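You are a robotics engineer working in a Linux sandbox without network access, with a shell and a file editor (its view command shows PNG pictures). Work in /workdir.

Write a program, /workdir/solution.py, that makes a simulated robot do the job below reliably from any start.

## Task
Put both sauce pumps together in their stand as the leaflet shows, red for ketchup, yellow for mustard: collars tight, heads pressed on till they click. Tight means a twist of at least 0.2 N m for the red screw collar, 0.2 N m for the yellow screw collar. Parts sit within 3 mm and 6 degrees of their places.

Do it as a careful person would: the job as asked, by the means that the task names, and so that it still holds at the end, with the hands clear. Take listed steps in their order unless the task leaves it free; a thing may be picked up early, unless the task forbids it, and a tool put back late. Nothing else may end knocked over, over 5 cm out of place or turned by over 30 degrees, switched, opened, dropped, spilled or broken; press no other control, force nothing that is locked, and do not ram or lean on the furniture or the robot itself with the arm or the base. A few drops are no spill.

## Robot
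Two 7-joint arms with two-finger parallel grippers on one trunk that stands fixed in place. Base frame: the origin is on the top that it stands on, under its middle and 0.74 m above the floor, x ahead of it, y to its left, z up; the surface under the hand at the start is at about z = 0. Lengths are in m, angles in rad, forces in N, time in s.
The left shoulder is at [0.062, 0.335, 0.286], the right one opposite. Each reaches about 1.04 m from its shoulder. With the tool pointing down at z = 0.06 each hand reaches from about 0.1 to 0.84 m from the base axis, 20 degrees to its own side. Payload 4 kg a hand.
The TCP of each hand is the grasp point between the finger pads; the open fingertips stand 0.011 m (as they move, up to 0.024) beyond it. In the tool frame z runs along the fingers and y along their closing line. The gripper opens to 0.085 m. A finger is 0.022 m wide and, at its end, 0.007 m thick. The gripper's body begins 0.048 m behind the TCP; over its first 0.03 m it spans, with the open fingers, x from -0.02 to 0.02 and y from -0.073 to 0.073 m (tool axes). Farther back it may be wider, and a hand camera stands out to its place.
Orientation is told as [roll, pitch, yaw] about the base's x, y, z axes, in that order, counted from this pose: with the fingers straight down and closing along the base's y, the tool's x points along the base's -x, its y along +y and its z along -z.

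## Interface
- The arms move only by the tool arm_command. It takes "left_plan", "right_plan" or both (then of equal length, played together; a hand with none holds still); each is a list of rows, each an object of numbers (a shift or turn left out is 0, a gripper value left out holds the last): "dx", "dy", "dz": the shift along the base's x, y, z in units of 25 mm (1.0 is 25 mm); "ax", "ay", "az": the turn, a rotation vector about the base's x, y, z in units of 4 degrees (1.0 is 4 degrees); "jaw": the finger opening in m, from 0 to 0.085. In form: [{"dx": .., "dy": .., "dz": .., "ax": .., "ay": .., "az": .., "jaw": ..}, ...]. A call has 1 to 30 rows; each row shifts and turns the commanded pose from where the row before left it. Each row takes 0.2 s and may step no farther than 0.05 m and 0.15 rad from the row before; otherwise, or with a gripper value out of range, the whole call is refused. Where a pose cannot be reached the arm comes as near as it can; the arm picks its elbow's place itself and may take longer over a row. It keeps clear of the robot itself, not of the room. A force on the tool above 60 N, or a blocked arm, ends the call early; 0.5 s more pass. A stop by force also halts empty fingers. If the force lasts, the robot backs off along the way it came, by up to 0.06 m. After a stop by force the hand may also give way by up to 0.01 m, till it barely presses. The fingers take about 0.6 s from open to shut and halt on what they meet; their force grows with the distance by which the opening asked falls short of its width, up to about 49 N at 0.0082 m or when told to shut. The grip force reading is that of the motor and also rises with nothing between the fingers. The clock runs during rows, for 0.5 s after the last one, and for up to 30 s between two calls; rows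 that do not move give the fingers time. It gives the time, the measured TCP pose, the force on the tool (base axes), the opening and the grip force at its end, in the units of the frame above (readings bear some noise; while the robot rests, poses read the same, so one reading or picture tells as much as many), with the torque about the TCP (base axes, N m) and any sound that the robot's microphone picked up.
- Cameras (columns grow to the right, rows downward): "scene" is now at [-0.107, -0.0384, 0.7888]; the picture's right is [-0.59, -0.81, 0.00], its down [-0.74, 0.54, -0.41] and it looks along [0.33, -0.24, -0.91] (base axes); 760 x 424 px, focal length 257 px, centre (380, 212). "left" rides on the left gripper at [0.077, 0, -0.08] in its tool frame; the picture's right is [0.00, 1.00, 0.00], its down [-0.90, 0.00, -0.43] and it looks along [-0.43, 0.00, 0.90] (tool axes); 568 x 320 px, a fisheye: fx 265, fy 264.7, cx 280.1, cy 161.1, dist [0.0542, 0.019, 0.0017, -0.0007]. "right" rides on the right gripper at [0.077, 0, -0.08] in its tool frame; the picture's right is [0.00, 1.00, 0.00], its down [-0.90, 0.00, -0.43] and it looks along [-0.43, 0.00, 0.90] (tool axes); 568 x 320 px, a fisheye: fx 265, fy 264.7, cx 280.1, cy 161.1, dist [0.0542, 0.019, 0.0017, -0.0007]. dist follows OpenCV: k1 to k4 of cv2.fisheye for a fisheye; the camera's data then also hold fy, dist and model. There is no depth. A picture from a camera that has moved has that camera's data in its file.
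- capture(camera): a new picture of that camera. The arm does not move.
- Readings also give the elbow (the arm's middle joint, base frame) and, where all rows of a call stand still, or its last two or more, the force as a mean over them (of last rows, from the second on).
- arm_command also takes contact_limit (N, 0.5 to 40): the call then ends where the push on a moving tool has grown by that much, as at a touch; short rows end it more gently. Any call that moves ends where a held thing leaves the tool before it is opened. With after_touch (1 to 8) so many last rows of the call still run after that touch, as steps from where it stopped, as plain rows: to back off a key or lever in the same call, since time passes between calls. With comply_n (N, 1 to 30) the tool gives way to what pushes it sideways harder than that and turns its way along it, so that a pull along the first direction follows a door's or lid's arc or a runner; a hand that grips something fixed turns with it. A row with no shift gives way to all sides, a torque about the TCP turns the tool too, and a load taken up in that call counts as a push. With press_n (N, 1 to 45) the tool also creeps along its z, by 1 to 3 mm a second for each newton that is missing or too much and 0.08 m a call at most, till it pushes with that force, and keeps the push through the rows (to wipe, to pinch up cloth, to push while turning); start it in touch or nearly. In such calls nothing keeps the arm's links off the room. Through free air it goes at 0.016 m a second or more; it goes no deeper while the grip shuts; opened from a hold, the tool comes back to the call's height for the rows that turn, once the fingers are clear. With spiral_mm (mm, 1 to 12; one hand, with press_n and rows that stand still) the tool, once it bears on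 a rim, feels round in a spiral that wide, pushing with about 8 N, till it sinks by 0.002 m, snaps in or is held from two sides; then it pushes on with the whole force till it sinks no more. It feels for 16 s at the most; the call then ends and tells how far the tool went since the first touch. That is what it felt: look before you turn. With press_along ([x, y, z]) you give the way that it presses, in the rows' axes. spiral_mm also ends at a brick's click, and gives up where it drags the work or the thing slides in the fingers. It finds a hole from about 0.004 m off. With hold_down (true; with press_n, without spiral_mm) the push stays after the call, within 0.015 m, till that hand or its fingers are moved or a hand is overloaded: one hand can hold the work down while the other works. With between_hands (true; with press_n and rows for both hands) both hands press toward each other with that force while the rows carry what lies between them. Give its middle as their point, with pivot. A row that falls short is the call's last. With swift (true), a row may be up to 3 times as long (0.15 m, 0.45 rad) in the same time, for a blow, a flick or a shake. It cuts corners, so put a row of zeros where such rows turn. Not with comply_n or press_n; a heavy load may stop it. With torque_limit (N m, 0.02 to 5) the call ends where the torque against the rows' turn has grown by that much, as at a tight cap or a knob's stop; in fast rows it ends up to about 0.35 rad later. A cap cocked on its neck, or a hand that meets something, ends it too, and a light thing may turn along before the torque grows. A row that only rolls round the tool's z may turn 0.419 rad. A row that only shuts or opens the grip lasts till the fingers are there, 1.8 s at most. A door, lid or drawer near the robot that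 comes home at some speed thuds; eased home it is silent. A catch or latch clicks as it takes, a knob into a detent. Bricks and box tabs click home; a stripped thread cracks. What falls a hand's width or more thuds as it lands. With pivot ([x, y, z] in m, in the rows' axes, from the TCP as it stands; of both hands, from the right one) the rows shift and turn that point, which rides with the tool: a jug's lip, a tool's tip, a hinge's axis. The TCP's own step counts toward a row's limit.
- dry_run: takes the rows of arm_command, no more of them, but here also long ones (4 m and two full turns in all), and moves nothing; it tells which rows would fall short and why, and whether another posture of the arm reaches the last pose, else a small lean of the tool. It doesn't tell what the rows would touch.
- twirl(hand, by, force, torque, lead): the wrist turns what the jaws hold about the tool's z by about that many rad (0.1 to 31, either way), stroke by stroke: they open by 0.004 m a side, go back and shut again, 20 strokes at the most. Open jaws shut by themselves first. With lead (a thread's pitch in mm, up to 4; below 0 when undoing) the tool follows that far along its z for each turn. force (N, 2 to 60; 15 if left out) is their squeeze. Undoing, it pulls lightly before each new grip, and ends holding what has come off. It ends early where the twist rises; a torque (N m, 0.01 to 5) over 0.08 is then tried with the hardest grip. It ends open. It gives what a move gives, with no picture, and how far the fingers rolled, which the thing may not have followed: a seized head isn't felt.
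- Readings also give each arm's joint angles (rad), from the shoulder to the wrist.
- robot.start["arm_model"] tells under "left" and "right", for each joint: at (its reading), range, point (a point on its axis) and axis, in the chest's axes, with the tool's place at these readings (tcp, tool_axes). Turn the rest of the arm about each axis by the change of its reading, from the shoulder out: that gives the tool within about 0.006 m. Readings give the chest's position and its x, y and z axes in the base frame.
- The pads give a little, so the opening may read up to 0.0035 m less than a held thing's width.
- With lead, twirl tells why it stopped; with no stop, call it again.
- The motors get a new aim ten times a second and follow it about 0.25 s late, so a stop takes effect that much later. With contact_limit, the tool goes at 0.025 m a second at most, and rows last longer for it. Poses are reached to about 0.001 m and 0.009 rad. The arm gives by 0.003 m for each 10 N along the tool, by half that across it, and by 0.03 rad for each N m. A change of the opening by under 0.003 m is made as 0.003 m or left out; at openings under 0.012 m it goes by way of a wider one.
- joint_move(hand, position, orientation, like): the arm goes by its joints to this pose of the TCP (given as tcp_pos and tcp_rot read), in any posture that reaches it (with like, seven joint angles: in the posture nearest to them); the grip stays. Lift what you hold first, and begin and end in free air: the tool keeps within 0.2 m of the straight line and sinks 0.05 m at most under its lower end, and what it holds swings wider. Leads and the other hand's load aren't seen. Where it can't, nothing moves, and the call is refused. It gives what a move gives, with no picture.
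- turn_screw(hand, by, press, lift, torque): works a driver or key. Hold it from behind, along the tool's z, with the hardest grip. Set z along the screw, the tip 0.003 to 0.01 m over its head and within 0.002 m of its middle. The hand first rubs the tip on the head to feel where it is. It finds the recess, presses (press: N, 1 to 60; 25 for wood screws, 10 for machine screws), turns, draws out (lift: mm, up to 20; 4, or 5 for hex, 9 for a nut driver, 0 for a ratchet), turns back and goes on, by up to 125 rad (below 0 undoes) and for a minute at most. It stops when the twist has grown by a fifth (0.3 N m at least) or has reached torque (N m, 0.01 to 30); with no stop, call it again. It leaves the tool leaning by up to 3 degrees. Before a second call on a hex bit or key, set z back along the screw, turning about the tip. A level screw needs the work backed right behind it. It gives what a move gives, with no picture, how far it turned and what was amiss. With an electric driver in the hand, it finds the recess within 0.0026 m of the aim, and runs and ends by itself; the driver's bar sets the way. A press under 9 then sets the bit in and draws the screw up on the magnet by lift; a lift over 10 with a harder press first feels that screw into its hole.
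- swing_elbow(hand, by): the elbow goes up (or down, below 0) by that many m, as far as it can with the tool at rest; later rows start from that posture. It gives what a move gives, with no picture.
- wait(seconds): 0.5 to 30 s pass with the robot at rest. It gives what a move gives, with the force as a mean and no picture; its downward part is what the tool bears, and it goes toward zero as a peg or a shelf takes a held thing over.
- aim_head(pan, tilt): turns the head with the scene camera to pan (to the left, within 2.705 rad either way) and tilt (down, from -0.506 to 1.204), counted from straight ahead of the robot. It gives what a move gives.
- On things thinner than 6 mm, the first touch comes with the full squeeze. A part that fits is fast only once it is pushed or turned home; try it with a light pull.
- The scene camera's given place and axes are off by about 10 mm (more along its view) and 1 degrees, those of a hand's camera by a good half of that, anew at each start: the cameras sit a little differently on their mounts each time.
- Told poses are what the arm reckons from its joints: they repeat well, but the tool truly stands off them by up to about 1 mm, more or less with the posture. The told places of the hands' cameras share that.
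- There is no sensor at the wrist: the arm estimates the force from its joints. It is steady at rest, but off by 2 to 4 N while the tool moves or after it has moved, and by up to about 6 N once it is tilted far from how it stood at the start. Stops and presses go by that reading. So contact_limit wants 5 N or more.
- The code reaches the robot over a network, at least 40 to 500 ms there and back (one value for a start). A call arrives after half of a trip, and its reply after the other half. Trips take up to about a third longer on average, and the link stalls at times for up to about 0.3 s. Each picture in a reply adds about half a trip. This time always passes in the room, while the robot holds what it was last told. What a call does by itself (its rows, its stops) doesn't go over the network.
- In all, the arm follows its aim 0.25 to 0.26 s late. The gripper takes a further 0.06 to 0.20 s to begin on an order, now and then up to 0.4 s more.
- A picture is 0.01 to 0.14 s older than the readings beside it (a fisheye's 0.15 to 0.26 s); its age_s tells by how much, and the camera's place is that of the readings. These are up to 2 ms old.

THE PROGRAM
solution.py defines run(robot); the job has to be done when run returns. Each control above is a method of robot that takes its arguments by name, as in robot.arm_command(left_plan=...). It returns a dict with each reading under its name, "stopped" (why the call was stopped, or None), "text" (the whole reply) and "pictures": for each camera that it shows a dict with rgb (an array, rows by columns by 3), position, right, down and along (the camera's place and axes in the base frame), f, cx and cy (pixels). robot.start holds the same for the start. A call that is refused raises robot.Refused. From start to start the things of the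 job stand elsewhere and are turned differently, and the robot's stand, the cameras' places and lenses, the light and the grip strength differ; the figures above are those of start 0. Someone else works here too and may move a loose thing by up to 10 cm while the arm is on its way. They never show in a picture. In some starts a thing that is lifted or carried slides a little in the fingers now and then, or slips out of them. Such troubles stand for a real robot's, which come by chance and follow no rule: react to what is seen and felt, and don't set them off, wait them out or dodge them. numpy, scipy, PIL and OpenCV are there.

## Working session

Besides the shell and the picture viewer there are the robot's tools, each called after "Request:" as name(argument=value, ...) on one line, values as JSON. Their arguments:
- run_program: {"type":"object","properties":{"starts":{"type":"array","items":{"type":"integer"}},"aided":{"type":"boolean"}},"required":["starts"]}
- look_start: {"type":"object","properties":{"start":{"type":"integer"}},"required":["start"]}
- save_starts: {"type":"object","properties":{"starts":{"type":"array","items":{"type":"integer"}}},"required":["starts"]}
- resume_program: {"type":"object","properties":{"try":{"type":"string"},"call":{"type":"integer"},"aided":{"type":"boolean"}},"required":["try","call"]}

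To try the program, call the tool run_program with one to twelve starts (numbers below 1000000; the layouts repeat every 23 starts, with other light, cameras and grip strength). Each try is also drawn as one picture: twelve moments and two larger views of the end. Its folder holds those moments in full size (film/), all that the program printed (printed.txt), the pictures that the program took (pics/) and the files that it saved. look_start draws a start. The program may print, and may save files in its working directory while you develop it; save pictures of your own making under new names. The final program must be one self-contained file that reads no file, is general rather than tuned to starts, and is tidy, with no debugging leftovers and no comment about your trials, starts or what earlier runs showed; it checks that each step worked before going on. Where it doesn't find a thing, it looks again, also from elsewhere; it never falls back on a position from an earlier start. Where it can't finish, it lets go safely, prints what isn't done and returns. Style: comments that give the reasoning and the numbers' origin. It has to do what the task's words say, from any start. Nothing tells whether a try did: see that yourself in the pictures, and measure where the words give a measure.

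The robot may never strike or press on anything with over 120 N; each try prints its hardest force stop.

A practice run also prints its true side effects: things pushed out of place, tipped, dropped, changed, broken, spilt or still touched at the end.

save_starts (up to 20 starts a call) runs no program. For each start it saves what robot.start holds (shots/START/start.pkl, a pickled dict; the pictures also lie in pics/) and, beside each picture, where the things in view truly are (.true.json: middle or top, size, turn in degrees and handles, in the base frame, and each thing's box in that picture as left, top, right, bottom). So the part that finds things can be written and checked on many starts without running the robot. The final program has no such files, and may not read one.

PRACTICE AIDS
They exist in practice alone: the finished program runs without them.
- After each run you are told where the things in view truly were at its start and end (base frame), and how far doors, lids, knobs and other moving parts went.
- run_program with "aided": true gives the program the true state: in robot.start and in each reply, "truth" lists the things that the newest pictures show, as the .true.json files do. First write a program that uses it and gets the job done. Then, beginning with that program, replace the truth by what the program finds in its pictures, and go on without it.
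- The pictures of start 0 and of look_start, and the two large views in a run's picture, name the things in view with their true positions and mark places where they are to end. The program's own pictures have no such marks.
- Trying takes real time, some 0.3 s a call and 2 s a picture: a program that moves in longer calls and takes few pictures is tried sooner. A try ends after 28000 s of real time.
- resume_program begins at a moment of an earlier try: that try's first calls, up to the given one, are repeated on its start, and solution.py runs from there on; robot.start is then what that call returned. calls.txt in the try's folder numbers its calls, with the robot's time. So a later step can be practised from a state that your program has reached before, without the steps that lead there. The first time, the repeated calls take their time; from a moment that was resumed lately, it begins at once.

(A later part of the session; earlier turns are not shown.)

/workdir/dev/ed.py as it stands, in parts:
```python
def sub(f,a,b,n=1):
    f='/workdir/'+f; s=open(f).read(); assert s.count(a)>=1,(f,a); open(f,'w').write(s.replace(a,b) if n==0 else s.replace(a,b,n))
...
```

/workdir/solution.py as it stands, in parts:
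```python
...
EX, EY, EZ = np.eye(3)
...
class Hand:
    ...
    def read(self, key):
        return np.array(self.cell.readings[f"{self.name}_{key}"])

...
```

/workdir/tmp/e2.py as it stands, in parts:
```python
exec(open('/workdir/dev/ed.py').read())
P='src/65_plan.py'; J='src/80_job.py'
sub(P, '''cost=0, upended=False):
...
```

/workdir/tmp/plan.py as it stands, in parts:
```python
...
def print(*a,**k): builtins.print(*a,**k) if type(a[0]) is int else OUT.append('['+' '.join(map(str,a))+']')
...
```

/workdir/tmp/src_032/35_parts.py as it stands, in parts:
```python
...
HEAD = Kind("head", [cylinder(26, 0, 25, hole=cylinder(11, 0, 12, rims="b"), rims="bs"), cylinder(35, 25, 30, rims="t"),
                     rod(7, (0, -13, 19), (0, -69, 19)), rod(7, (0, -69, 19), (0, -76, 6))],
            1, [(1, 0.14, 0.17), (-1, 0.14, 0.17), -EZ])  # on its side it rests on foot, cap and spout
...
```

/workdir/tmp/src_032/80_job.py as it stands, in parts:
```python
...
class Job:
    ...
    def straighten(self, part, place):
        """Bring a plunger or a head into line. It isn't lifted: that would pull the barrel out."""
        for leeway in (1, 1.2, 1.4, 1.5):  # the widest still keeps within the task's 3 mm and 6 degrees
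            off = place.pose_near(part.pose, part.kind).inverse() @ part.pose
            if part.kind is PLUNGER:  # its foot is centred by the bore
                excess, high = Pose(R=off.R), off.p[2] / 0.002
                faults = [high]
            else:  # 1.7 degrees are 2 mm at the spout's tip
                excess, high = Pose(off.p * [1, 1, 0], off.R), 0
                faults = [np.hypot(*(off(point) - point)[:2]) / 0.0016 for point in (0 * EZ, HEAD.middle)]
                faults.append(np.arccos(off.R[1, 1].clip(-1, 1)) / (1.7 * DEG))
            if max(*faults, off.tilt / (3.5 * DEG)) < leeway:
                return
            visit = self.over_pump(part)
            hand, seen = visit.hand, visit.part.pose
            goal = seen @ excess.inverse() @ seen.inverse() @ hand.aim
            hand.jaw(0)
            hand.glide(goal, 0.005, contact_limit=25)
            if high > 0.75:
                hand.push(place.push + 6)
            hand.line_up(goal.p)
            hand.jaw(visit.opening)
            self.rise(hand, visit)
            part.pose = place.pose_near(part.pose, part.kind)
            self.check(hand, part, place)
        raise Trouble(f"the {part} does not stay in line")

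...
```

```bash
cd /workdir && python3 - <<'E'
exec(open('dev/ed.py').read())
sub('src/80_job.py', "faults = [np.hypot(*(off(point) - point)[:2]) / 0.0016 for point in (0 * EZ, HEAD.middle)]", "faults = [np.linalg.norm(excess(point) - point) / 0.0016 for point in (0 * EZ, HEAD.middle)]")
E
grep -n "faults" src/80_job.py; python3 dev/lint.py; dev/build.sh final; grep -n -i -E "trial|start [0-9]|run [0-9]|debug|todo|pickle|open\(|truth|earlier|practice" solution.py; grep -n "print(" solution.py; cat src/10_solids.py src/20_view.py src/30_things.py src/35_parts.py
```

```text
527:                faults = [high]
530:                faults = [np.linalg.norm(excess(point) - point) / 0.0016 for point in (0 * EZ, HEAD.middle)]
531:                faults.append(np.arccos(off.R[1, 1].clip(-1, 1)) / (1.7 * DEG))
532:            if max(*faults, off.tilt / (3.5 * DEG)) < leeway:
2636 solution.py
994:        trial = thing.at(pose)
995:        fit([([trial], slack)], views, known, reaches)
996:        return trial, *support(trial, views, known)
2610:                print(f"{name}: {trouble}")
2636:        print(f"{sauce} pump: " + (f"not done: {', '.join(missing)}" if missing else "done"))

# ---------------------------------------------------------------- solids

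SLABS = np.transpose([EX, EY, EZ, EX + EY, EX - EY])  # the normals of a bevelled box's pairs of faces


class Solid:
    """A prism along its z with half widths a, b and corner radius r; a = b = r is a cylinder.

    `hole` is a solid cut out of it. `rims` names the outlines that show as edges in a
    picture: t(op), b(ottom), s(ides), or o for the outline of a sphere.
    """

    def __init__(self, a, b, r, z0, z1, at=None, hole=None, rims="tbs"):
        self.a, self.b, self.r, self.z0, self.z1 = a, b, r, z0, z1
        self.at, self.hole, self.rims = at or Pose(), hole, rims
        self.round = r >= max(a, b)

    def _distance(self, q):
        dx, dy = np.abs(q[..., 0]) - self.a + self.r, np.abs(q[..., 1]) - self.b + self.r
        side = np.hypot(dx.clip(0), dy.clip(0)) + np.maximum(dx, dy).clip(None, 0) - self.r
        dz = np.maximum(self.z0 - q[..., 2], q[..., 2] - self.z1)
        return np.hypot(side.clip(0), dz.clip(0)) + np.maximum(side, dz).clip(None, 0)

    def distance(self, points):
        """Signed distance to the material; an open hole is taken to run on beyond its mouth."""
        q = self.at.local(points)
        d = self._distance(q)
        if self.hole:
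            h = self.hole
            bore = Solid(h.a, h.b, h.r, h.z0 - (h.z0 <= self.z0), h.z1 + (h.z1 >= self.z1))
            inside = -bore._distance(q)
            d = np.where((d > 0) & (inside > 0), np.hypot(d, inside), np.maximum(d, inside))
        return d

    def _span(self, q, d):
        """Where the rays q + t d enter and leave the prism. Rounded corners count as bevelled."""
        bevel = self.a + self.b - self.r * (not self.round)
        start, way = q @ SLABS, d @ SLABS + 1e-12
        t0 = (np.array([-self.a, -self.b, self.z0, -bevel, -bevel]) - start) / way
        t1 = (np.array([self.a, self.b, self.z1, bevel, bevel]) - start) / way
        enter, leave = np.minimum(t0, t1).max(-1), np.maximum(t0, t1).min(-1)
        if self.round:
            dd = d[..., 0] ** 2 + d[..., 1] ** 2 + 1e-18
            mid = -(q[..., 0] * d[..., 0] + q[..., 1] * d[..., 1]) / dd
            half = np.sqrt((mid ** 2 - (q[..., 0] ** 2 + q[..., 1] ** 2 - self.a ** 2) / dd).clip(0))
            enter, leave = np.maximum(enter, mid - half), np.minimum(leave, mid + half)
        return enter, leave

    def crossed(self, points, eye):
        """The length of material on the way from each point to the eye."""
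        q = self.at.local(points)
        d = self.at.local(eye) - q
        far = np.linalg.norm(d, axis=-1)
        d = d / far[..., None]
        enter, leave = self._span(q, d)
        enter, leave = enter.clip(0), np.minimum(leave, far)
        length = (leave - enter).clip(0) * (self.rims != "o")
        if self.hole:
            h0, h1 = self.hole._span(q, d)
            length = length - (np.minimum(leave, h1) - np.maximum(enter, h0)).clip(0)
        return length

    @functools.lru_cache(maxsize=None)
    def outline(self, step):
        """Points round the cross-section, about `step` apart, and their outward normals, both at z = 0."""
        points, normals = [], []
        a, b = self.a - self.r, self.b - self.r
        for k, (sx, sy) in enumerate(((1, 1), (-1, 1), (-1, -1), (1, -1))):
            n = max(int(1.57 * self.r / step + 0.5), 3 * self.round)
            angle = (k + (np.arange(n) + 0.5) / max(n, 1)) * np.pi / 2
            arc = np.outer(np.cos(angle), EX) + np.outer(np.sin(angle), EY)
            points.append([sx * a, sy * b, 0] + self.r * arc)
            normals.append(arc)
            n = int(2 * (b if k % 2 else a) / step + 0.37)
            normal, half = (sx * EX, b * EY) if k % 2 else (sy * EY, a * EX)
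            points.append(normal * [self.a, self.b, 0] + np.outer((2 * np.arange(n) + 1) / max(n, 1) - 1, half))
            normals.append(np.tile(normal, (n, 1)))
        return np.vstack(points), np.vstack(normals)

    def skin(self, step):
        """Points spread over the outer wall."""
        heights = np.linspace(self.z0, self.z1, int((self.z1 - self.z0) / step) + 2)
        return self.at(np.vstack([self.outline(step)[0] + z * EZ for z in heights]))

    def edges(self, eye, step, is_hole=False):
        """What shows as an edge from the eye: points, tangents, outward normals and whether an end face lies inside."""
        eye = self.at.local(eye)
        ring, normal = self.outline(step)
        around, normal = np.cross(EZ, normal), -normal if is_hole else normal
        found = [(np.zeros((0, 3)), EZ, EZ, False)]
        if "o" in self.rims:
            middle = EZ * (self.z0 + self.z1) / 2
            face = turn_onto(EZ, unit(eye - middle)).T
            found.append((middle + ring @ face, around @ face, normal @ face, False))
        if "t" in self.rims:
            found.append((ring + self.z1 * EZ, around, normal, eye[2] > self.z1))
        if "b" in self.rims:
            found.append((ring + self.z0 * EZ, around, normal, False))
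        if "s" in self.rims:
            n = int((self.z1 - self.z0) / step + 0.37)
            line = np.outer(self.z0 + (self.z1 - self.z0) * (np.arange(n) + 0.5) / max(n, 1), EZ)
            found += [(foot + line, EZ, outward, False) for foot, outward in self._side_lines(eye * [1, 1, 0])]
        found = [(p, np.broadcast_to(t, p.shape), np.broadcast_to(n, p.shape), np.full(len(p), lit))
                 for p, t, n, lit in found]
        if self.hole:
            found.append(self.hole.edges(eye, step, True))
        points, tangents, normals, lit = map(np.concatenate, zip(*found))
        return self.at(points), tangents @ self.at.R.T, normals @ self.at.R.T, lit

    def _side_lines(self, eye):
        """The upright edges: sharp corners, or where the line of sight grazes a rounded one."""
        for sign in np.array([[1, 1, 0], [-1, 1, 0], [-1, -1, 0], [1, -1, 0]]):
            centre = sign * [self.a - self.r, self.b - self.r, 0]
            away = eye - centre
            if self.r == 0:
                yield centre, unit(sign)
            elif np.linalg.norm(away) > self.r:
                for side in (-1, 1):
                    angle = np.arctan2(away[1], away[0]) + side * np.arccos(self.r / np.linalg.norm(away))
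                    normal = np.array([np.cos(angle), np.sin(angle), 0])
                    if (normal * sign)[:2].min() > 0:
                        yield centre + self.r * normal, normal


def box(w, d, z0, z1, r=0.0, x=0.0, y=0.0, **more):
    """A box of width w and depth d, all in mm."""
    return Solid(w / 2 * MM, d / 2 * MM, r * MM, z0 * MM, z1 * MM, Pose((x * MM, y * MM, 0)), **more)


def cylinder(diameter, z0, z1, **more):
    return box(diameter, diameter, z0, z1, diameter / 2, **more)


def rod(diameter, start, end):
    way = np.subtract(end, start)
    solid = cylinder(diameter, 0, np.linalg.norm(way), rims="s")
    solid.at = Pose(np.multiply(start, MM), turn_onto(EZ, unit(way)))
    return solid


# ---------------------------------------------------------------- pictures

class Camera:
    """What is learnt about a camera: how it truly sits, relative to its told pose, and its colour cast."""

    def __init__(self, name):
        self.name, self.mount, self.gains = name, Pose(), np.ones(3, np.float32)


class View:
    """A picture with its camera, and the robot's bulk at that moment as spheres (rows of x, y, z, radius)."""

    def __init__(self, picture, camera, bulk):
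        self.camera, self.rgb, self.bulk = camera, np.asarray(picture["rgb"], np.uint8), bulk
        axes = np.array([picture["right"], picture["down"], picture["along"]]).T
        self.told = Pose(picture["position"], orthonormal(axes))
        self.focal = np.array([picture["f"], picture.get("fy", picture["f"])])
        self.centre = np.array([picture["cx"], picture["cy"]])
        self.fisheye = picture["dist"] if picture.get("model") == "fisheye" else None
        self.size = np.array(self.rgb.shape[1::-1])
        self.develop()

    def develop(self):
        """Apply what is known of the camera, and mask what the robot hides."""
        self.pose = self.told @ self.camera.mount
        self.smooth = cv2.GaussianBlur(self.rgb * self.camera.gains, (0, 0), 0.6)
        self.grey, self.masks = self.smooth.mean(2), {}
        self.free = np.ones(self.rgb.shape[:2], np.float32)
        q = self.pose.local(self.bulk[:, :3])
        far = np.linalg.norm(q, axis=1)
        ahead = (q[:, 2] > 0.2 * far) & (far > 1.3 * self.bulk[:, 3])
        radii = 1.1 * self.focal[0] * np.arcsin(self.bulk[ahead, 3] / far[ahead]) + 2  # a fisheye widens them
        for pixel, radius in zip(self.project(self.bulk[ahead, :3]).round().astype(int).tolist(), radii):
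            cv2.circle(self.free, pixel, int(radius), 0, -1)

    def _stretch(self, angle):
        k, a2 = self.fisheye, angle * angle
        return 1 + a2 * (k[0] + a2 * (k[1] + a2 * (k[2] + a2 * k[3])))

    def project(self, points):
        q = self.pose.local(points)
        if self.fisheye is None:
            return q[..., :2] / q[..., 2:].clip(1e-3) * self.focal + self.centre
        off = np.hypot(q[..., 0], q[..., 1]) + 1e-12
        angle = np.arctan2(off, q[..., 2]).clip(0, 1.6)
        return q[..., :2] * (angle * self._stretch(angle) / off)[..., None] * self.focal + self.centre

    def rays(self, pixels):
        m = (np.asarray(pixels, float) - self.centre) / self.focal
        off = np.linalg.norm(m, axis=-1) + 1e-12
        angle = np.arctan(off)
        if self.fisheye is not None:
            for _ in range(12):
                angle = off / self._stretch(angle)
        return np.concatenate([m * (np.sin(angle) / off)[..., None], np.cos(angle)[..., None]], -1) @ self.pose.R.T

    def glitter(self):
        """A coil of wire has no outline, but its light and dark alternate: steps and single lines drop out of this."""
        wide, narrow = (cv2.getStructuringElement(cv2.MORPH_ELLIPSE, (size, size)) for size in (7, 5))
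        swing = cv2.morphologyEx(self.grey, cv2.MORPH_CLOSE, wide) - cv2.morphologyEx(self.grey, cv2.MORPH_OPEN, wide)
        swing = cv2.morphologyEx(swing, cv2.MORPH_OPEN, narrow)
        return np.dstack([cv2.GaussianBlur(100 * np.tanh(swing / 25), (0, 0), 0.8)] * 3)

    def coloured(self, colour):
        if colour not in self.masks:
            mask = self.glitter[..., 0] / 100 if colour == "wire" else has_colour(self.smooth, colour)
            self.masks[colour] = mask.astype(np.float32)
        return self.masks[colour]

    def faces(self, thing):
        """Whether a thing may show in the picture. A coil seen along its axis doesn't glitter."""
        if thing.colour == "wire" and abs(unit(thing.middle - self.pose.p) @ thing.pose.axis) > np.cos(9 * DEG):
            return False
        q = self.pose.local(thing.middle)
        border = 1.3 * self.focal[0] * thing.kind.radius / np.linalg.norm(q)
        return q[2] > 0 and (np.abs(self.project(thing.middle) - self.size / 2) < self.size / 2 + border).all()

    def pixel_size(self, point):
        return np.linalg.norm(point - self.pose.p) / self.focal[0]

    def shows(self, pixels, border=3):
        inside = ((pixels >= border) & (pixels <= self.size - 1 - border)).all(-1)
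        return inside & (sample(self.free, pixels) > 0.99)


def sample(image, pixels):
    """Bilinear look-up of an array of pixel positions."""
    flat = np.asarray(pixels, np.float32).reshape(-1, 2)
    n, width = len(flat), 1024  # cv2.remap takes maps with sides under 32768
    flat = np.concatenate([flat, np.zeros((-n % width or width, 2), np.float32)]).reshape(-1, width, 2)
    values = cv2.remap(image, flat, None, cv2.INTER_LINEAR, borderMode=cv2.BORDER_REPLICATE)
    return values.reshape(-1, *image.shape[2:])[:n].reshape(*np.shape(pixels)[:-1], *image.shape[2:])


# ---------------------------------------------------------------- the things of the job

class Kind:
    """A shape. `symmetry` is how often it repeats in a turn about its z (0: it is round).

    `ups` are the directions in it that point up in its other stable poses; `marks` are coloured patches.
    """

    def __init__(self, name, solids, symmetry=1, ups=(), marks=()):
        self.name, self.solids, self.symmetry, self.marks = name, solids, symmetry, marks
        self.skin = np.vstack([solid.skin(max(0.006, (solid.a + solid.b) / 8)) for solid in solids])
        self.core = np.array([solid.at((solid.z0 + solid.z1) / 2 * EZ) for solid in solids])
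        self.middle = (self.skin.min(0) + self.skin.max(0)) / 2
        self.radius = np.linalg.norm(self.skin - self.middle, axis=1).max() + 0.005
        self.height = self.skin[:, 2].max()
        self.rests = [Pose(-(R @ self.middle) * [1, 1, 0] - (self.skin @ R[2]).min() * EZ, R)
                      for up in (EZ, *ups) for R in [turn_onto(unit(up), EZ)]]


class Thing:
    def __init__(self, kind, pose=None, colour=None):
        self.kind, self.pose, self.colour = kind, pose or Pose(), colour

    def __str__(self):
        return f"{self.colour} {self.kind.name}" if self.colour in SAUCES else self.kind.name

    def at(self, pose):
        return Thing(self.kind, pose, self.colour)

    @property
    def middle(self):
        return self.pose(self.kind.middle)

    @property
    def marks(self):
        return [mark.at(self.pose @ mark.pose) for mark in self.kind.marks]

    @property
    def skin(self):
        return self.pose(self.kind.skin)

    @property
    def balls(self):
        return np.insert(self.skin, 3, 0.0, axis=1)

    def distance(self, points):
        q = self.pose.local(points)
        return np.min([solid.distance(q) for solid in self.kind.solids], 0)

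    def crossed(self, points, eye):
        q, eye = self.pose.local(points), self.pose.local(eye)
        return sum(solid.crossed(q, eye) for solid in self.kind.solids)


def clearance(balls, things, floor=0.0, enough=0.06):
    """For each set of spheres (..., sphere, 4) the room to the counter and to the things, up to `enough`."""
    centres, radii = balls[..., :3], balls[..., 3]
    room = np.minimum(centres[..., 2] - radii - floor, enough)
    low, high = centres.reshape(-1, 3).min(0), centres.reshape(-1, 3).max(0)
    for thing in things:
        middle, reach = thing.middle, thing.kind.radius + enough
        if np.linalg.norm(middle - middle.clip(low, high)) < reach + radii.max():
            near = ((centres - middle) ** 2).sum(-1) < (reach + radii) ** 2
            room[near] = np.minimum(room[near], thing.distance(centres[near]) - radii[near])
    return room.min(-1)


def placed(balls, pose):
    """Spheres given in a frame that has this pose."""
    return np.column_stack([pose(balls[:, :3]), balls[:, 3]])


def carried(balls, p, R):
    """Spheres given in a moving frame, for each of its positions p and axes R."""
    centres = balls[:, :3] @ R.transpose(0, 2, 1) + p[:, None]
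    return np.dstack([centres, np.tile(balls[:, 3], (len(p), 1))])


SAUCES = ("red", "yellow")

# The mast of the head camera stands at the origin and leans back.
MAST = Thing(Kind("mast", [cylinder(125, 0, 120), box(260, 80, 0, 900, x=-80)]))


def patch(colour, x, width, low, high, frame):
    """A coloured rectangle on the -y face of this frame; in mm."""
    return Thing(Kind("patch", [box(width, high - low, 0, 0.1, x=x, y=(low + high) / 2, rims="t")]),
                 frame @ Pose(R=turn(90 * DEG * EX)), colour)


# The shapes, in mm, as measured in close pictures. A part's frame has its foot at the origin and z up.
# The stand's x runs along the row of bays; its labels face -y, the red one on the bay at -x.
BAY_X = {"red": -52, "yellow": 52}
STAND = Kind("stand", [box(228, 138, 0, 6, rims="t"),
                       *(box(66, 118, 6, 60.3, x=x, hole=box(60.4, 112.4, 6, 60.3, rims="t")) for x in BAY_X.values()),
                       *(cylinder(10, 8.4, 8.6, x=x, y=y, rims="b") for x in (-103, 103) for y in (-58, 58))],
             marks=[patch(colour, x, 60, 13, 51, Pose((0, -0.0595, 0))) for colour, x in BAY_X.items()])
JAR = Kind("jar", [box(58, 110, 0, 100, 6, hole=box(53, 105, 2, 100, 4, rims="tb"))], 2, [EX, EY])
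LID = Kind("lid", [box(52, 104, 0, 6, 4, hole=box(47, 99, 0, 6, rims=""), rims="b"),
                   box(58, 110, 6, 10, 5, hole=cylinder(28, 6, 10, rims="b"), rims="tb"),
                   cylinder(34, 10, 25, hole=cylinder(28, 10, 25, rims="t"), rims="ts")], 2, [-EZ])
BARREL = Kind("barrel", [cylinder(10, 0, 46, rims="bs"), cylinder(18, 44, 51, rims=""),
                         cylinder(26, 51, 110, hole=cylinder(20, 66, 110, rims=""), rims="s"),
                         cylinder(34, 110, 113, hole=cylinder(20, 110, 113, rims="t"), rims="t")], 0, [(0, 1, 0.07)])
BALL = Kind("ball", [cylinder(12, 0, 12, rims="o")], 0)
SPRING = Kind("spring", [cylinder(18, 0, 40)], 0, [EY])
PLUNGER = Kind("plunger", [cylinder(19, 1, 11), cylinder(10, 0, 66, rims="ts")], 0, [(0, 1, -0.07)])
COLLAR = Kind("collar", [cylinder(45, 0, 18, hole=cylinder(37, 0, 16, rims="b")),
                         cylinder(19, 18, 24, hole=cylinder(11.4, 18, 24, rims="t"), rims="t")], 0, [EY, -EZ])
HEAD = Kind("head", [cylinder(26, 0, 25, hole=cylinder(11, 0, 12, rims="b"), rims="bs"), cylinder(35, 25, 30, rims="t"),
                     rod(7, (0, -13, 19), (0, -69, 19)), rod(7, (0, -69, 19), (0, -76, 6))],
            1, [(1, 0.14, 0.17), (-1, 0.14, 0.17), -EZ])  # on its side it rests on foot, cap and spout
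PUMP = Kind("pump", [box(58, 110, 0, 104), cylinder(45, 104, 170)])  # the room that one takes before its head is on
# The two drying boards are mirror images: a socket for the barrel, one for the plunger, a peg, and the ball's tee.
BOARDS = [Kind("board", [box(160, 110, 0, 10, rims="t"),
                         box(28, 28, 10, 40, x=50 * side, y=25, hole=cylinder(10.4, 10, 40, rims="t")),
                         box(32, 32, 10, 22, x=-5 * side, y=25, hole=cylinder(20, 10, 22, rims="t")),
                         cylinder(11, 10, 25, x=-55 * side, y=25),
                         cylinder(10, 10, 22, x=50 * side, y=-30, rims="")]) for side in (1, -1)]
TEE, SOCKET = (50, -30, 21), (50, 25, 40)  # where the ball's foot rests, and the mouth of the barrel's socket
SHEET = box(420, 4, 0, 303)
SHEET.at = Pose((0, -0.0945, 0.002), turn(-30 * DEG * EX))
LEAFLET = Kind("leaflet", [SHEET, box(420, 193, 0, 4, rims=""), box(340, 100, 4, 140, y=40, rims="")],
               marks=[patch(colour, x, 29, 18, 71, SHEET.at @ Pose((0, -0.0025, 0)))
                      for colour, x in (("red", 101), ("yellow", 149.5))])  # the two lids in its view from above


def on_boards(spot, things):
    """The boards among the things, each with this spot of it."""
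    return [(thing, np.multiply(spot, (1 if thing.kind is BOARDS[0] else -1, 1, 1)))
            for thing in things if thing.kind in BOARDS]
```

```bash
cd /workdir && grep -n "#" src/40_arm.py src/50_fit.py src/55_find.py src/65_plan.py | cut -c1-190; grep -n '"""' src/40_arm.py src/50_fit.py src/55_find.py src/65_plan.py | cut -c1-190
```

```text
src/40_arm.py:3:# ---------------------------------------------------------------- the arm's kinematics and bulk
src/40_arm.py:7:UPPER_ARM_AND_FOREARM = 0.735  # shoulder to wrist, from the arm model
src/40_arm.py:9:WRIST = np.array([(0, 0, -WRIST_TO_TCP * share, 0.05) for share in (0.75, 0.88, 1)])  # its spheres, in the tool frame
src/40_arm.py:10:LIMIT_MARGIN = 0.15  # nearer a joint limit the robot swings its elbow to escape it
src/40_arm.py:23:    links = [((-7, 0, 7), (y + 4, tip - 4), (y + 4, tip - 35), 4),  # pad
src/40_arm.py:24:             ((-4, 4), (y + 9, tip - 11), (y + 10, tip - 35), 5),  # its backing
src/40_arm.py:31:    balls += [(0, side * 18, -73, 26) for side in (-1, 1)]  # palm
src/40_arm.py:33:    balls += [(85, 0, -97, 30), (55, 0, -115, 25)]  # the hand camera and its bracket
src/40_arm.py:34:    balls += [(55, y, -165, 26) for y in (-28, 0, 28)]  # the wrist's own camera housing
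src/40_arm.py:53:        # Random postures, looked up by where they put the wrist and the tool, seed the solver.
src/40_arm.py:85:        radii = np.repeat([0.065, 0.055, 0.05], [10, 7, 3])  # the joints' housings bulge sideways
src/40_arm.py:119:        # The cost is about the seconds of travel, with more for a low elbow, cramped joints and a wrist that flips.
src/50_fit.py:3:# ---------------------------------------------------------------- fitting shapes to the edges in pictures
src/50_fit.py:16:        return (b > 1.08 * r) & (g > 1.05 * r) & (b < 1.15 * g)  # the board is a pale blue
src/50_fit.py:32:    keep = np.unique((pixels / 2).round() @ [1, 1e4], return_index=True)[1]  # an edge seen end-on counts for little
src/50_fit.py:48:    # An inner edge that runs close beside a coloured outline is lost in it.
src/50_fit.py:62:    fall = profile[:, 2:-4] - profile[:, 4:-2]  # inside less outside, a pixel apart
src/50_fit.py:66:        # A coloured outline is where the colour ends; shadows beside it have none.
src/50_fit.py:70:        # The light comes from above, so the top of a thin wall is brighter than what lies beside it.
src/50_fit.py:113:VIEW_SPREAD = spread(0.3, 0.3, 0.06, 0.06)  # a told pose is off by up to 1 mm, by posture
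src/50_fit.py:144:                weight /= 1 + weight.sum() / 25  # the points of one edge err alike, so many tell little more than few
src/50_fit.py:145:                weight *= (thing.colour != "wire") * 1.5 + 0.5  # an edge is good to 0.7 px, a coil's to twice that
src/55_find.py:3:# ---------------------------------------------------------------- finding things
src/55_find.py:5:GRID = 0.0025  # about one and a half pixels of a survey picture
src/55_find.py:6:TILE = 4  # the lens is worked out once for so many cells each way
src/55_find.py:74:                    gain = weight / (gx * gx + gy * gy + 6 ** 2)  # a step of 12 grey levels counts half
src/55_find.py:93:            else:  # the colour is to be there inside the rim, and gone outside it
src/55_find.py:111:            if rest.lies:  # a long edge, such as the counter's, suits a lying thing all along its length
src/55_find.py:129:        if piece.colour in CHROMA:  # only the outline shows in a mask of the colour
src/55_find.py:203:            total += way * np.clip(np.median(lower - upper) + 0.12, -0.3, 0.3)  # closed, it is under -0.2; open, over 0
src/55_find.py:221:    if thing.kind is BARREL and flat.pose.lies and share > 0.3:  # only its few end edges place it lengthwise
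src/55_find.py:242:    if guess.kind is JAR and abs(guess.pose.R[2, 0]) > 0.8:  # its broad side is nearly square
src/55_find.py:246:        if guess.kind is BARREL:  # it may be its body alone that suits the chart
src/55_find.py:269:    if wanted.kind in (BARREL, JAR):  # on a plate; a colour shows at any height, but edges only at their own
src/55_find.py:279:    if wanted.kind in (JAR, LID):  # one that lies flat is borne out by over 0.6
src/55_find.py:299:    if kind is BALL:  # it is some 4 times as bright as the floor round it; the empty seat is darker than that floor
src/55_find.py:301:    profiles = rings(np.arange(5, 11, 0.25), 108)  # the top coil is a bright ridge; a bare wall only brightens outward
src/65_plan.py:3:# ---------------------------------------------------------------- grips, places, and the choice among them
src/65_plan.py:5:FINGER_ROOM = 0.0014  # the least room round a finger; the ball's tee leaves little more
src/65_plan.py:6:TAKING = ((0.020, 0), (0.009, 4))  # how much wider than a part the fingers come down, and what that costs
src/65_plan.py:8:TIPPING = 0.012  # how far a part swings out as it is tipped into a mouth: 3 mm, and 6 degrees over a barrel's height
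src/65_plan.py:9:HANDS_APART = 0.007  # the least room between the two grippers on one part
src/65_plan.py:10:MEETING = (0.45, -0.05, 0.42), (0.7, 0.05, 0.45)  # the corners of the space where they meet, clear above all things
src/65_plan.py:11:WAITING = 0.16  # how far back along itself a tool is clear of the other arm's bulk
src/65_plan.py:12:DRAGGING = 0.07  # the widest opening with which both fingertips stay on a jar's side, whichever way they are turned
src/65_plan.py:13:WOBBLE = 0.01  # a dragged jar turns with the fingertips only while it slides, so it is led in circles of this radius
src/65_plan.py:14:BLOCKER_COST = 100  # costs are about seconds, and clearing a thing away takes a minute and has its risks
src/65_plan.py:31:    links = gripper(width * MM)[gripper(width * MM)[:, 2] < fingertip(width * MM) - 0.055]  # they mustn't touch first
src/65_plan.py:36:        touch = ((np.abs(across) < 9) & (behind < -2) & (behind > -35)).sum()  # a pad is 22 by 37 mm
src/65_plan.py:54:                  dict(width=2.5, band=(80, 100), heights=(85,), spots=(-53.8, 53.8), cost=12),  # by an end wall
src/65_plan.py:64:                     dict(width=18.5, band=(18, 24), heights=(19.3,), cost=12),  # by its boss, in a bay
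src/65_plan.py:67:                   dict(width=27.8, band=(0, 14), heights=(-10,), headings=(0, 180)),  # below its spout, when it lies
src/65_plan.py:82:    if kind is SPRING and pose.tilt > 45 * DEG:  # its ends are alike
src/65_plan.py:142:        # A finger gets into the mouth of a lying jar only along itself, from this far off.
src/65_plan.py:209:        for floor, price in ((self.cell.floor, 0), (0.06, 15)):  # at full stretch the arm can't go straight up so far
src/65_plan.py:290:        leeway = {thing: min(clearance(now, [thing], -1)[0] - 0.001, 0.004) for thing in things}  # it may touch some
src/65_plan.py:323:            tool = tips @ Pose((0.011 * np.sign(lean), 0, -fingertip(DRAGGING)))  # on the tips' lower corners
src/65_plan.py:333:            for most in (30, 15) if there.can_take() else ():  # rows of 2 degrees; a wider turn takes several drags
src/40_arm.py:14:    """How far the tips stand beyond the TCP. The fingers ride on 57.5 mm links: 11 mm open, 24 mm shut."""
src/40_arm.py:20:    """The gripper with its cameras as spheres: rows of x, y, z, radius in the tool frame."""
src/40_arm.py:43:    """Kinematics from the model that the robot tells at the start. All calls take batches of postures."""
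src/40_arm.py:65:        """The TCP's position and axes, and a point on each joint with the joint's axis."""
src/40_arm.py:81:        """Spheres along the links from the shoulder to the gripper, as (postures, spheres, 4)."""
src/40_arm.py:89:        """Damped least squares. With `near`, the spare freedom lifts the elbow and stays near that posture."""
src/40_arm.py:107:        """A quick test that rules out poses beyond the arm's length."""
src/40_arm.py:111:        """For each pose its postures as (cost, joint angles), the best first."""
src/40_arm.py:136:        """The postures that straight rows through these poses lead to; None where they would fall short."""
src/50_fit.py:9:    """Ratios of the channels, which hold in light and in shade."""
src/50_fit.py:21:    """A thing's edge points that the view shows: points, pixels, outward picture normals, and two flags.
src/50_fit.py:25:    """
src/50_fit.py:55:    """Search up to `reach` pixels along each normal. Returns the offset of the edge and its clarity, 0 to 1."""
src/50_fit.py:84:    """Edge points, how their picture offsets change as they shift, the offsets found, and their clarity."""
src/50_fit.py:96:    """The share of a thing's visible edges that the pictures bear out, and the number of those edge points.
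src/50_fit.py:99:    """
src/50_fit.py:109:    """How far a pose may be off, in mm and degrees, as shifts and turns."""
src/50_fit.py:117:    """Gauss-Newton on edge offsets. Moves each group of things, given as (things, spread[, frame]), as one body.
src/50_fit.py:120:    """
src/55_find.py:10:    """A copy of a view in which the edges and colours of things already known are masked, like the robot."""
src/55_find.py:28:    """Find the colour cast. The steel counter is grey; the floor and the paper are warmer, the boards few."""
src/55_find.py:39:    """What several views say about level planes over a patch of the counter.
src/55_find.py:43:    """
src/55_find.py:51:        """The part of the grid that a view sees steeply enough, its pixels, and how far each counts."""
src/55_find.py:66:        """The share of views with a colour at each place. "edges" gives their direction, as cos and sin of twice it."""
src/55_find.py:86:        """How well a shape, given by points on its rims, fits at each place in this yaw."""
src/55_find.py:104:        """The best places for a thing in one of its rest poses."""
src/55_find.py:121:    """Level edges as seen from straight above: (colour, point, outward normal)."""
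src/55_find.py:137:    """The height of the plate or board under each point, or of the counter."""
src/55_find.py:151:    """How deep a thing would stick in the others; below 0, the gap to the nearest."""
src/55_find.py:159:    """Whether a thing can be there at all. A collar's open skirt may hang over a plate's corner."""
src/55_find.py:168:    """The thing in its nearest rest pose, on what lies under it."""
src/55_find.py:189:    """Above 0 if the pictures bear out which end of a lying jar is open, below 0 if it is the other one.
src/55_find.py:192:    """
src/55_find.py:208:    """Fit a loose thing. It is taken to rest flat, unless the pictures clearly show it leaning on something.
src/55_find.py:211:    """
src/55_find.py:235:    """A chart tells neither the ends of a long thing apart, nor whether a tall one leans on a bay's rim."""
src/55_find.py:254:    """The ways in which a broad thing may lie, flat or with one side on another, and look much the same from above."""
src/55_find.py:264:    """Things like the wanted one that aren't known yet, the best first, as (support, thing).
src/55_find.py:267:    """
src/55_find.py:294:    """Whether a picture taken straight down a barrel's bore shows a ball in it, or a spring."""
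src/65_plan.py:18:    """The tool's pose in a part's frame, and the width between the pads. A `proven` one holds the part already."""
src/65_plan.py:25:    """The ways to close the pads on a part in this pose, on the band between two heights; in mm and degrees.
src/65_plan.py:28:    """
src/65_plan.py:51:    """All grips on a kind of part, the best first. The widths are what the fingers read."""
src/65_plan.py:73:    """Grips on the two ends of a spring or a plunger that lies too near something for a finger to fit beside it."""
src/65_plan.py:79:    """The poses in which a thing of this kind looks the same. A round one that lies has its y level in the first."""
src/65_plan.py:88:    """The grips with which a second hand can take a part over from this tool, and then stand it on its foot.
src/65_plan.py:91:    """
src/65_plan.py:105:    """Where a part goes: upright, `depth` below a point of its host, the mouth. In mm and degrees.
src/65_plan.py:109:    """
src/65_plan.py:123:        """How far the mouth of a leaning host lies beside the place."""
src/65_plan.py:127:        """Of the equivalent poses in this place, the one that is least turned from a given one."""
src/65_plan.py:135:    """A way straight down to a tool pose and up again, to take a part or to leave it."""
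src/65_plan.py:147:    """Chooses hand and grip for one part. `loose` things may be cleared out of the way; all others stay."""
src/65_plan.py:157:        """For each tool pose, what it costs to have the fingers there, open and shut; infinite if they can't be."""
src/65_plan.py:176:        """The ways to take the part with a grip, as far as the gripper alone decides."""
src/65_plan.py:185:        """Likewise to leave it, from the least height at which the fingers have room."""
src/65_plan.py:199:        """The visit with the arm's way up from this posture, and what stands in that way; None if there is none."""
src/65_plan.py:240:        """The visit that is best for a hand that comes from the posture `near`."""
src/65_plan.py:260:        """The best pair of visits that takes the part to one of the places; None if there is none."""
src/65_plan.py:283:        """The motion over the counter that turns the part about its middle, and shifts it."""
src/65_plan.py:287:        """The shifts, each followed by a turn, for which a lying part has room: (shift, angle, what is in the way)."""
src/65_plan.py:315:        """How to drag a jar that lies on its broad side toward where a hand can take it, by pressing on its top.
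src/65_plan.py:318:        """
src/65_plan.py:348:        """The best visit that takes the part so that the other hand can take it over; None if there is none."""
src/65_plan.py:358:        """How the other hand takes the load over: its grip, its pose relative to the giver, and the two postures."""
```

```bash
cd /workdir && grep -n "candidate" src/55_find.py; sed -i 's/\btrial\b/option/g' src/55_find.py && sed -n 205,232p src/55_find.py && python3 dev/lint.py && dev/build.sh final && python3 -c "import solution; print('ok')" && rm -rf tmp/src_033 && cp -r src tmp/src_033 && md5sum solution.py
```

```text
def measure(thing, views, known, reaches=(5, 4, 3, 2, 1.5)):
    """Fit a loose thing. It is taken to rest flat, unless the pictures clearly show it leaning on something.

    Returns the thing as fitted, the share of its edges that are borne out, and their number.
    """
    views = [view for view in views if view.faces(thing)]

    def fitted(pose, slack):
        option = thing.at(pose)
        fit([([option], slack)], views, known, reaches)
        return option, *support(option, views, known)

    options = [fitted(settled(thing, known).pose, spread(5, 0.1, 0.1, 8))]
    flat, share, _ = options[0]
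    if thing.kind is BARREL and flat.pose.lies and share > 0.3:  # only its few end edges place it lengthwise
        options += [fitted(flat.pose.shifted(way * flat.pose.axis), spread(5, 0.1, 0.1, 8)) for way in (-0.005, 0.005)]
    best = max(options, key=lambda option: option[1])
    if overlap(thing, known) > -0.012 or leans(thing, known):
        free, share, n = fitted(thing.pose.shifted(best[0].middle - flat.middle), spread(5, 2, 8, 8))
        if leans(free, known) and share > best[1] + (0.02 if overlap(free, known) > -0.004 else 0.2):
            best = free, share, n
    if thing.kind is JAR and best[0].pose.lies and mouth_shown(best[0], views, known) < -0.05:
        reverse = best[0].at(best[0].pose @ Pose(JAR.height * EZ, TOOL_DOWN))
        return reverse, *support(reverse, views, known)
    return best

2636 solution.py
ok
de8a6c1a0003af87e83170b51feb529f  solution.py
```

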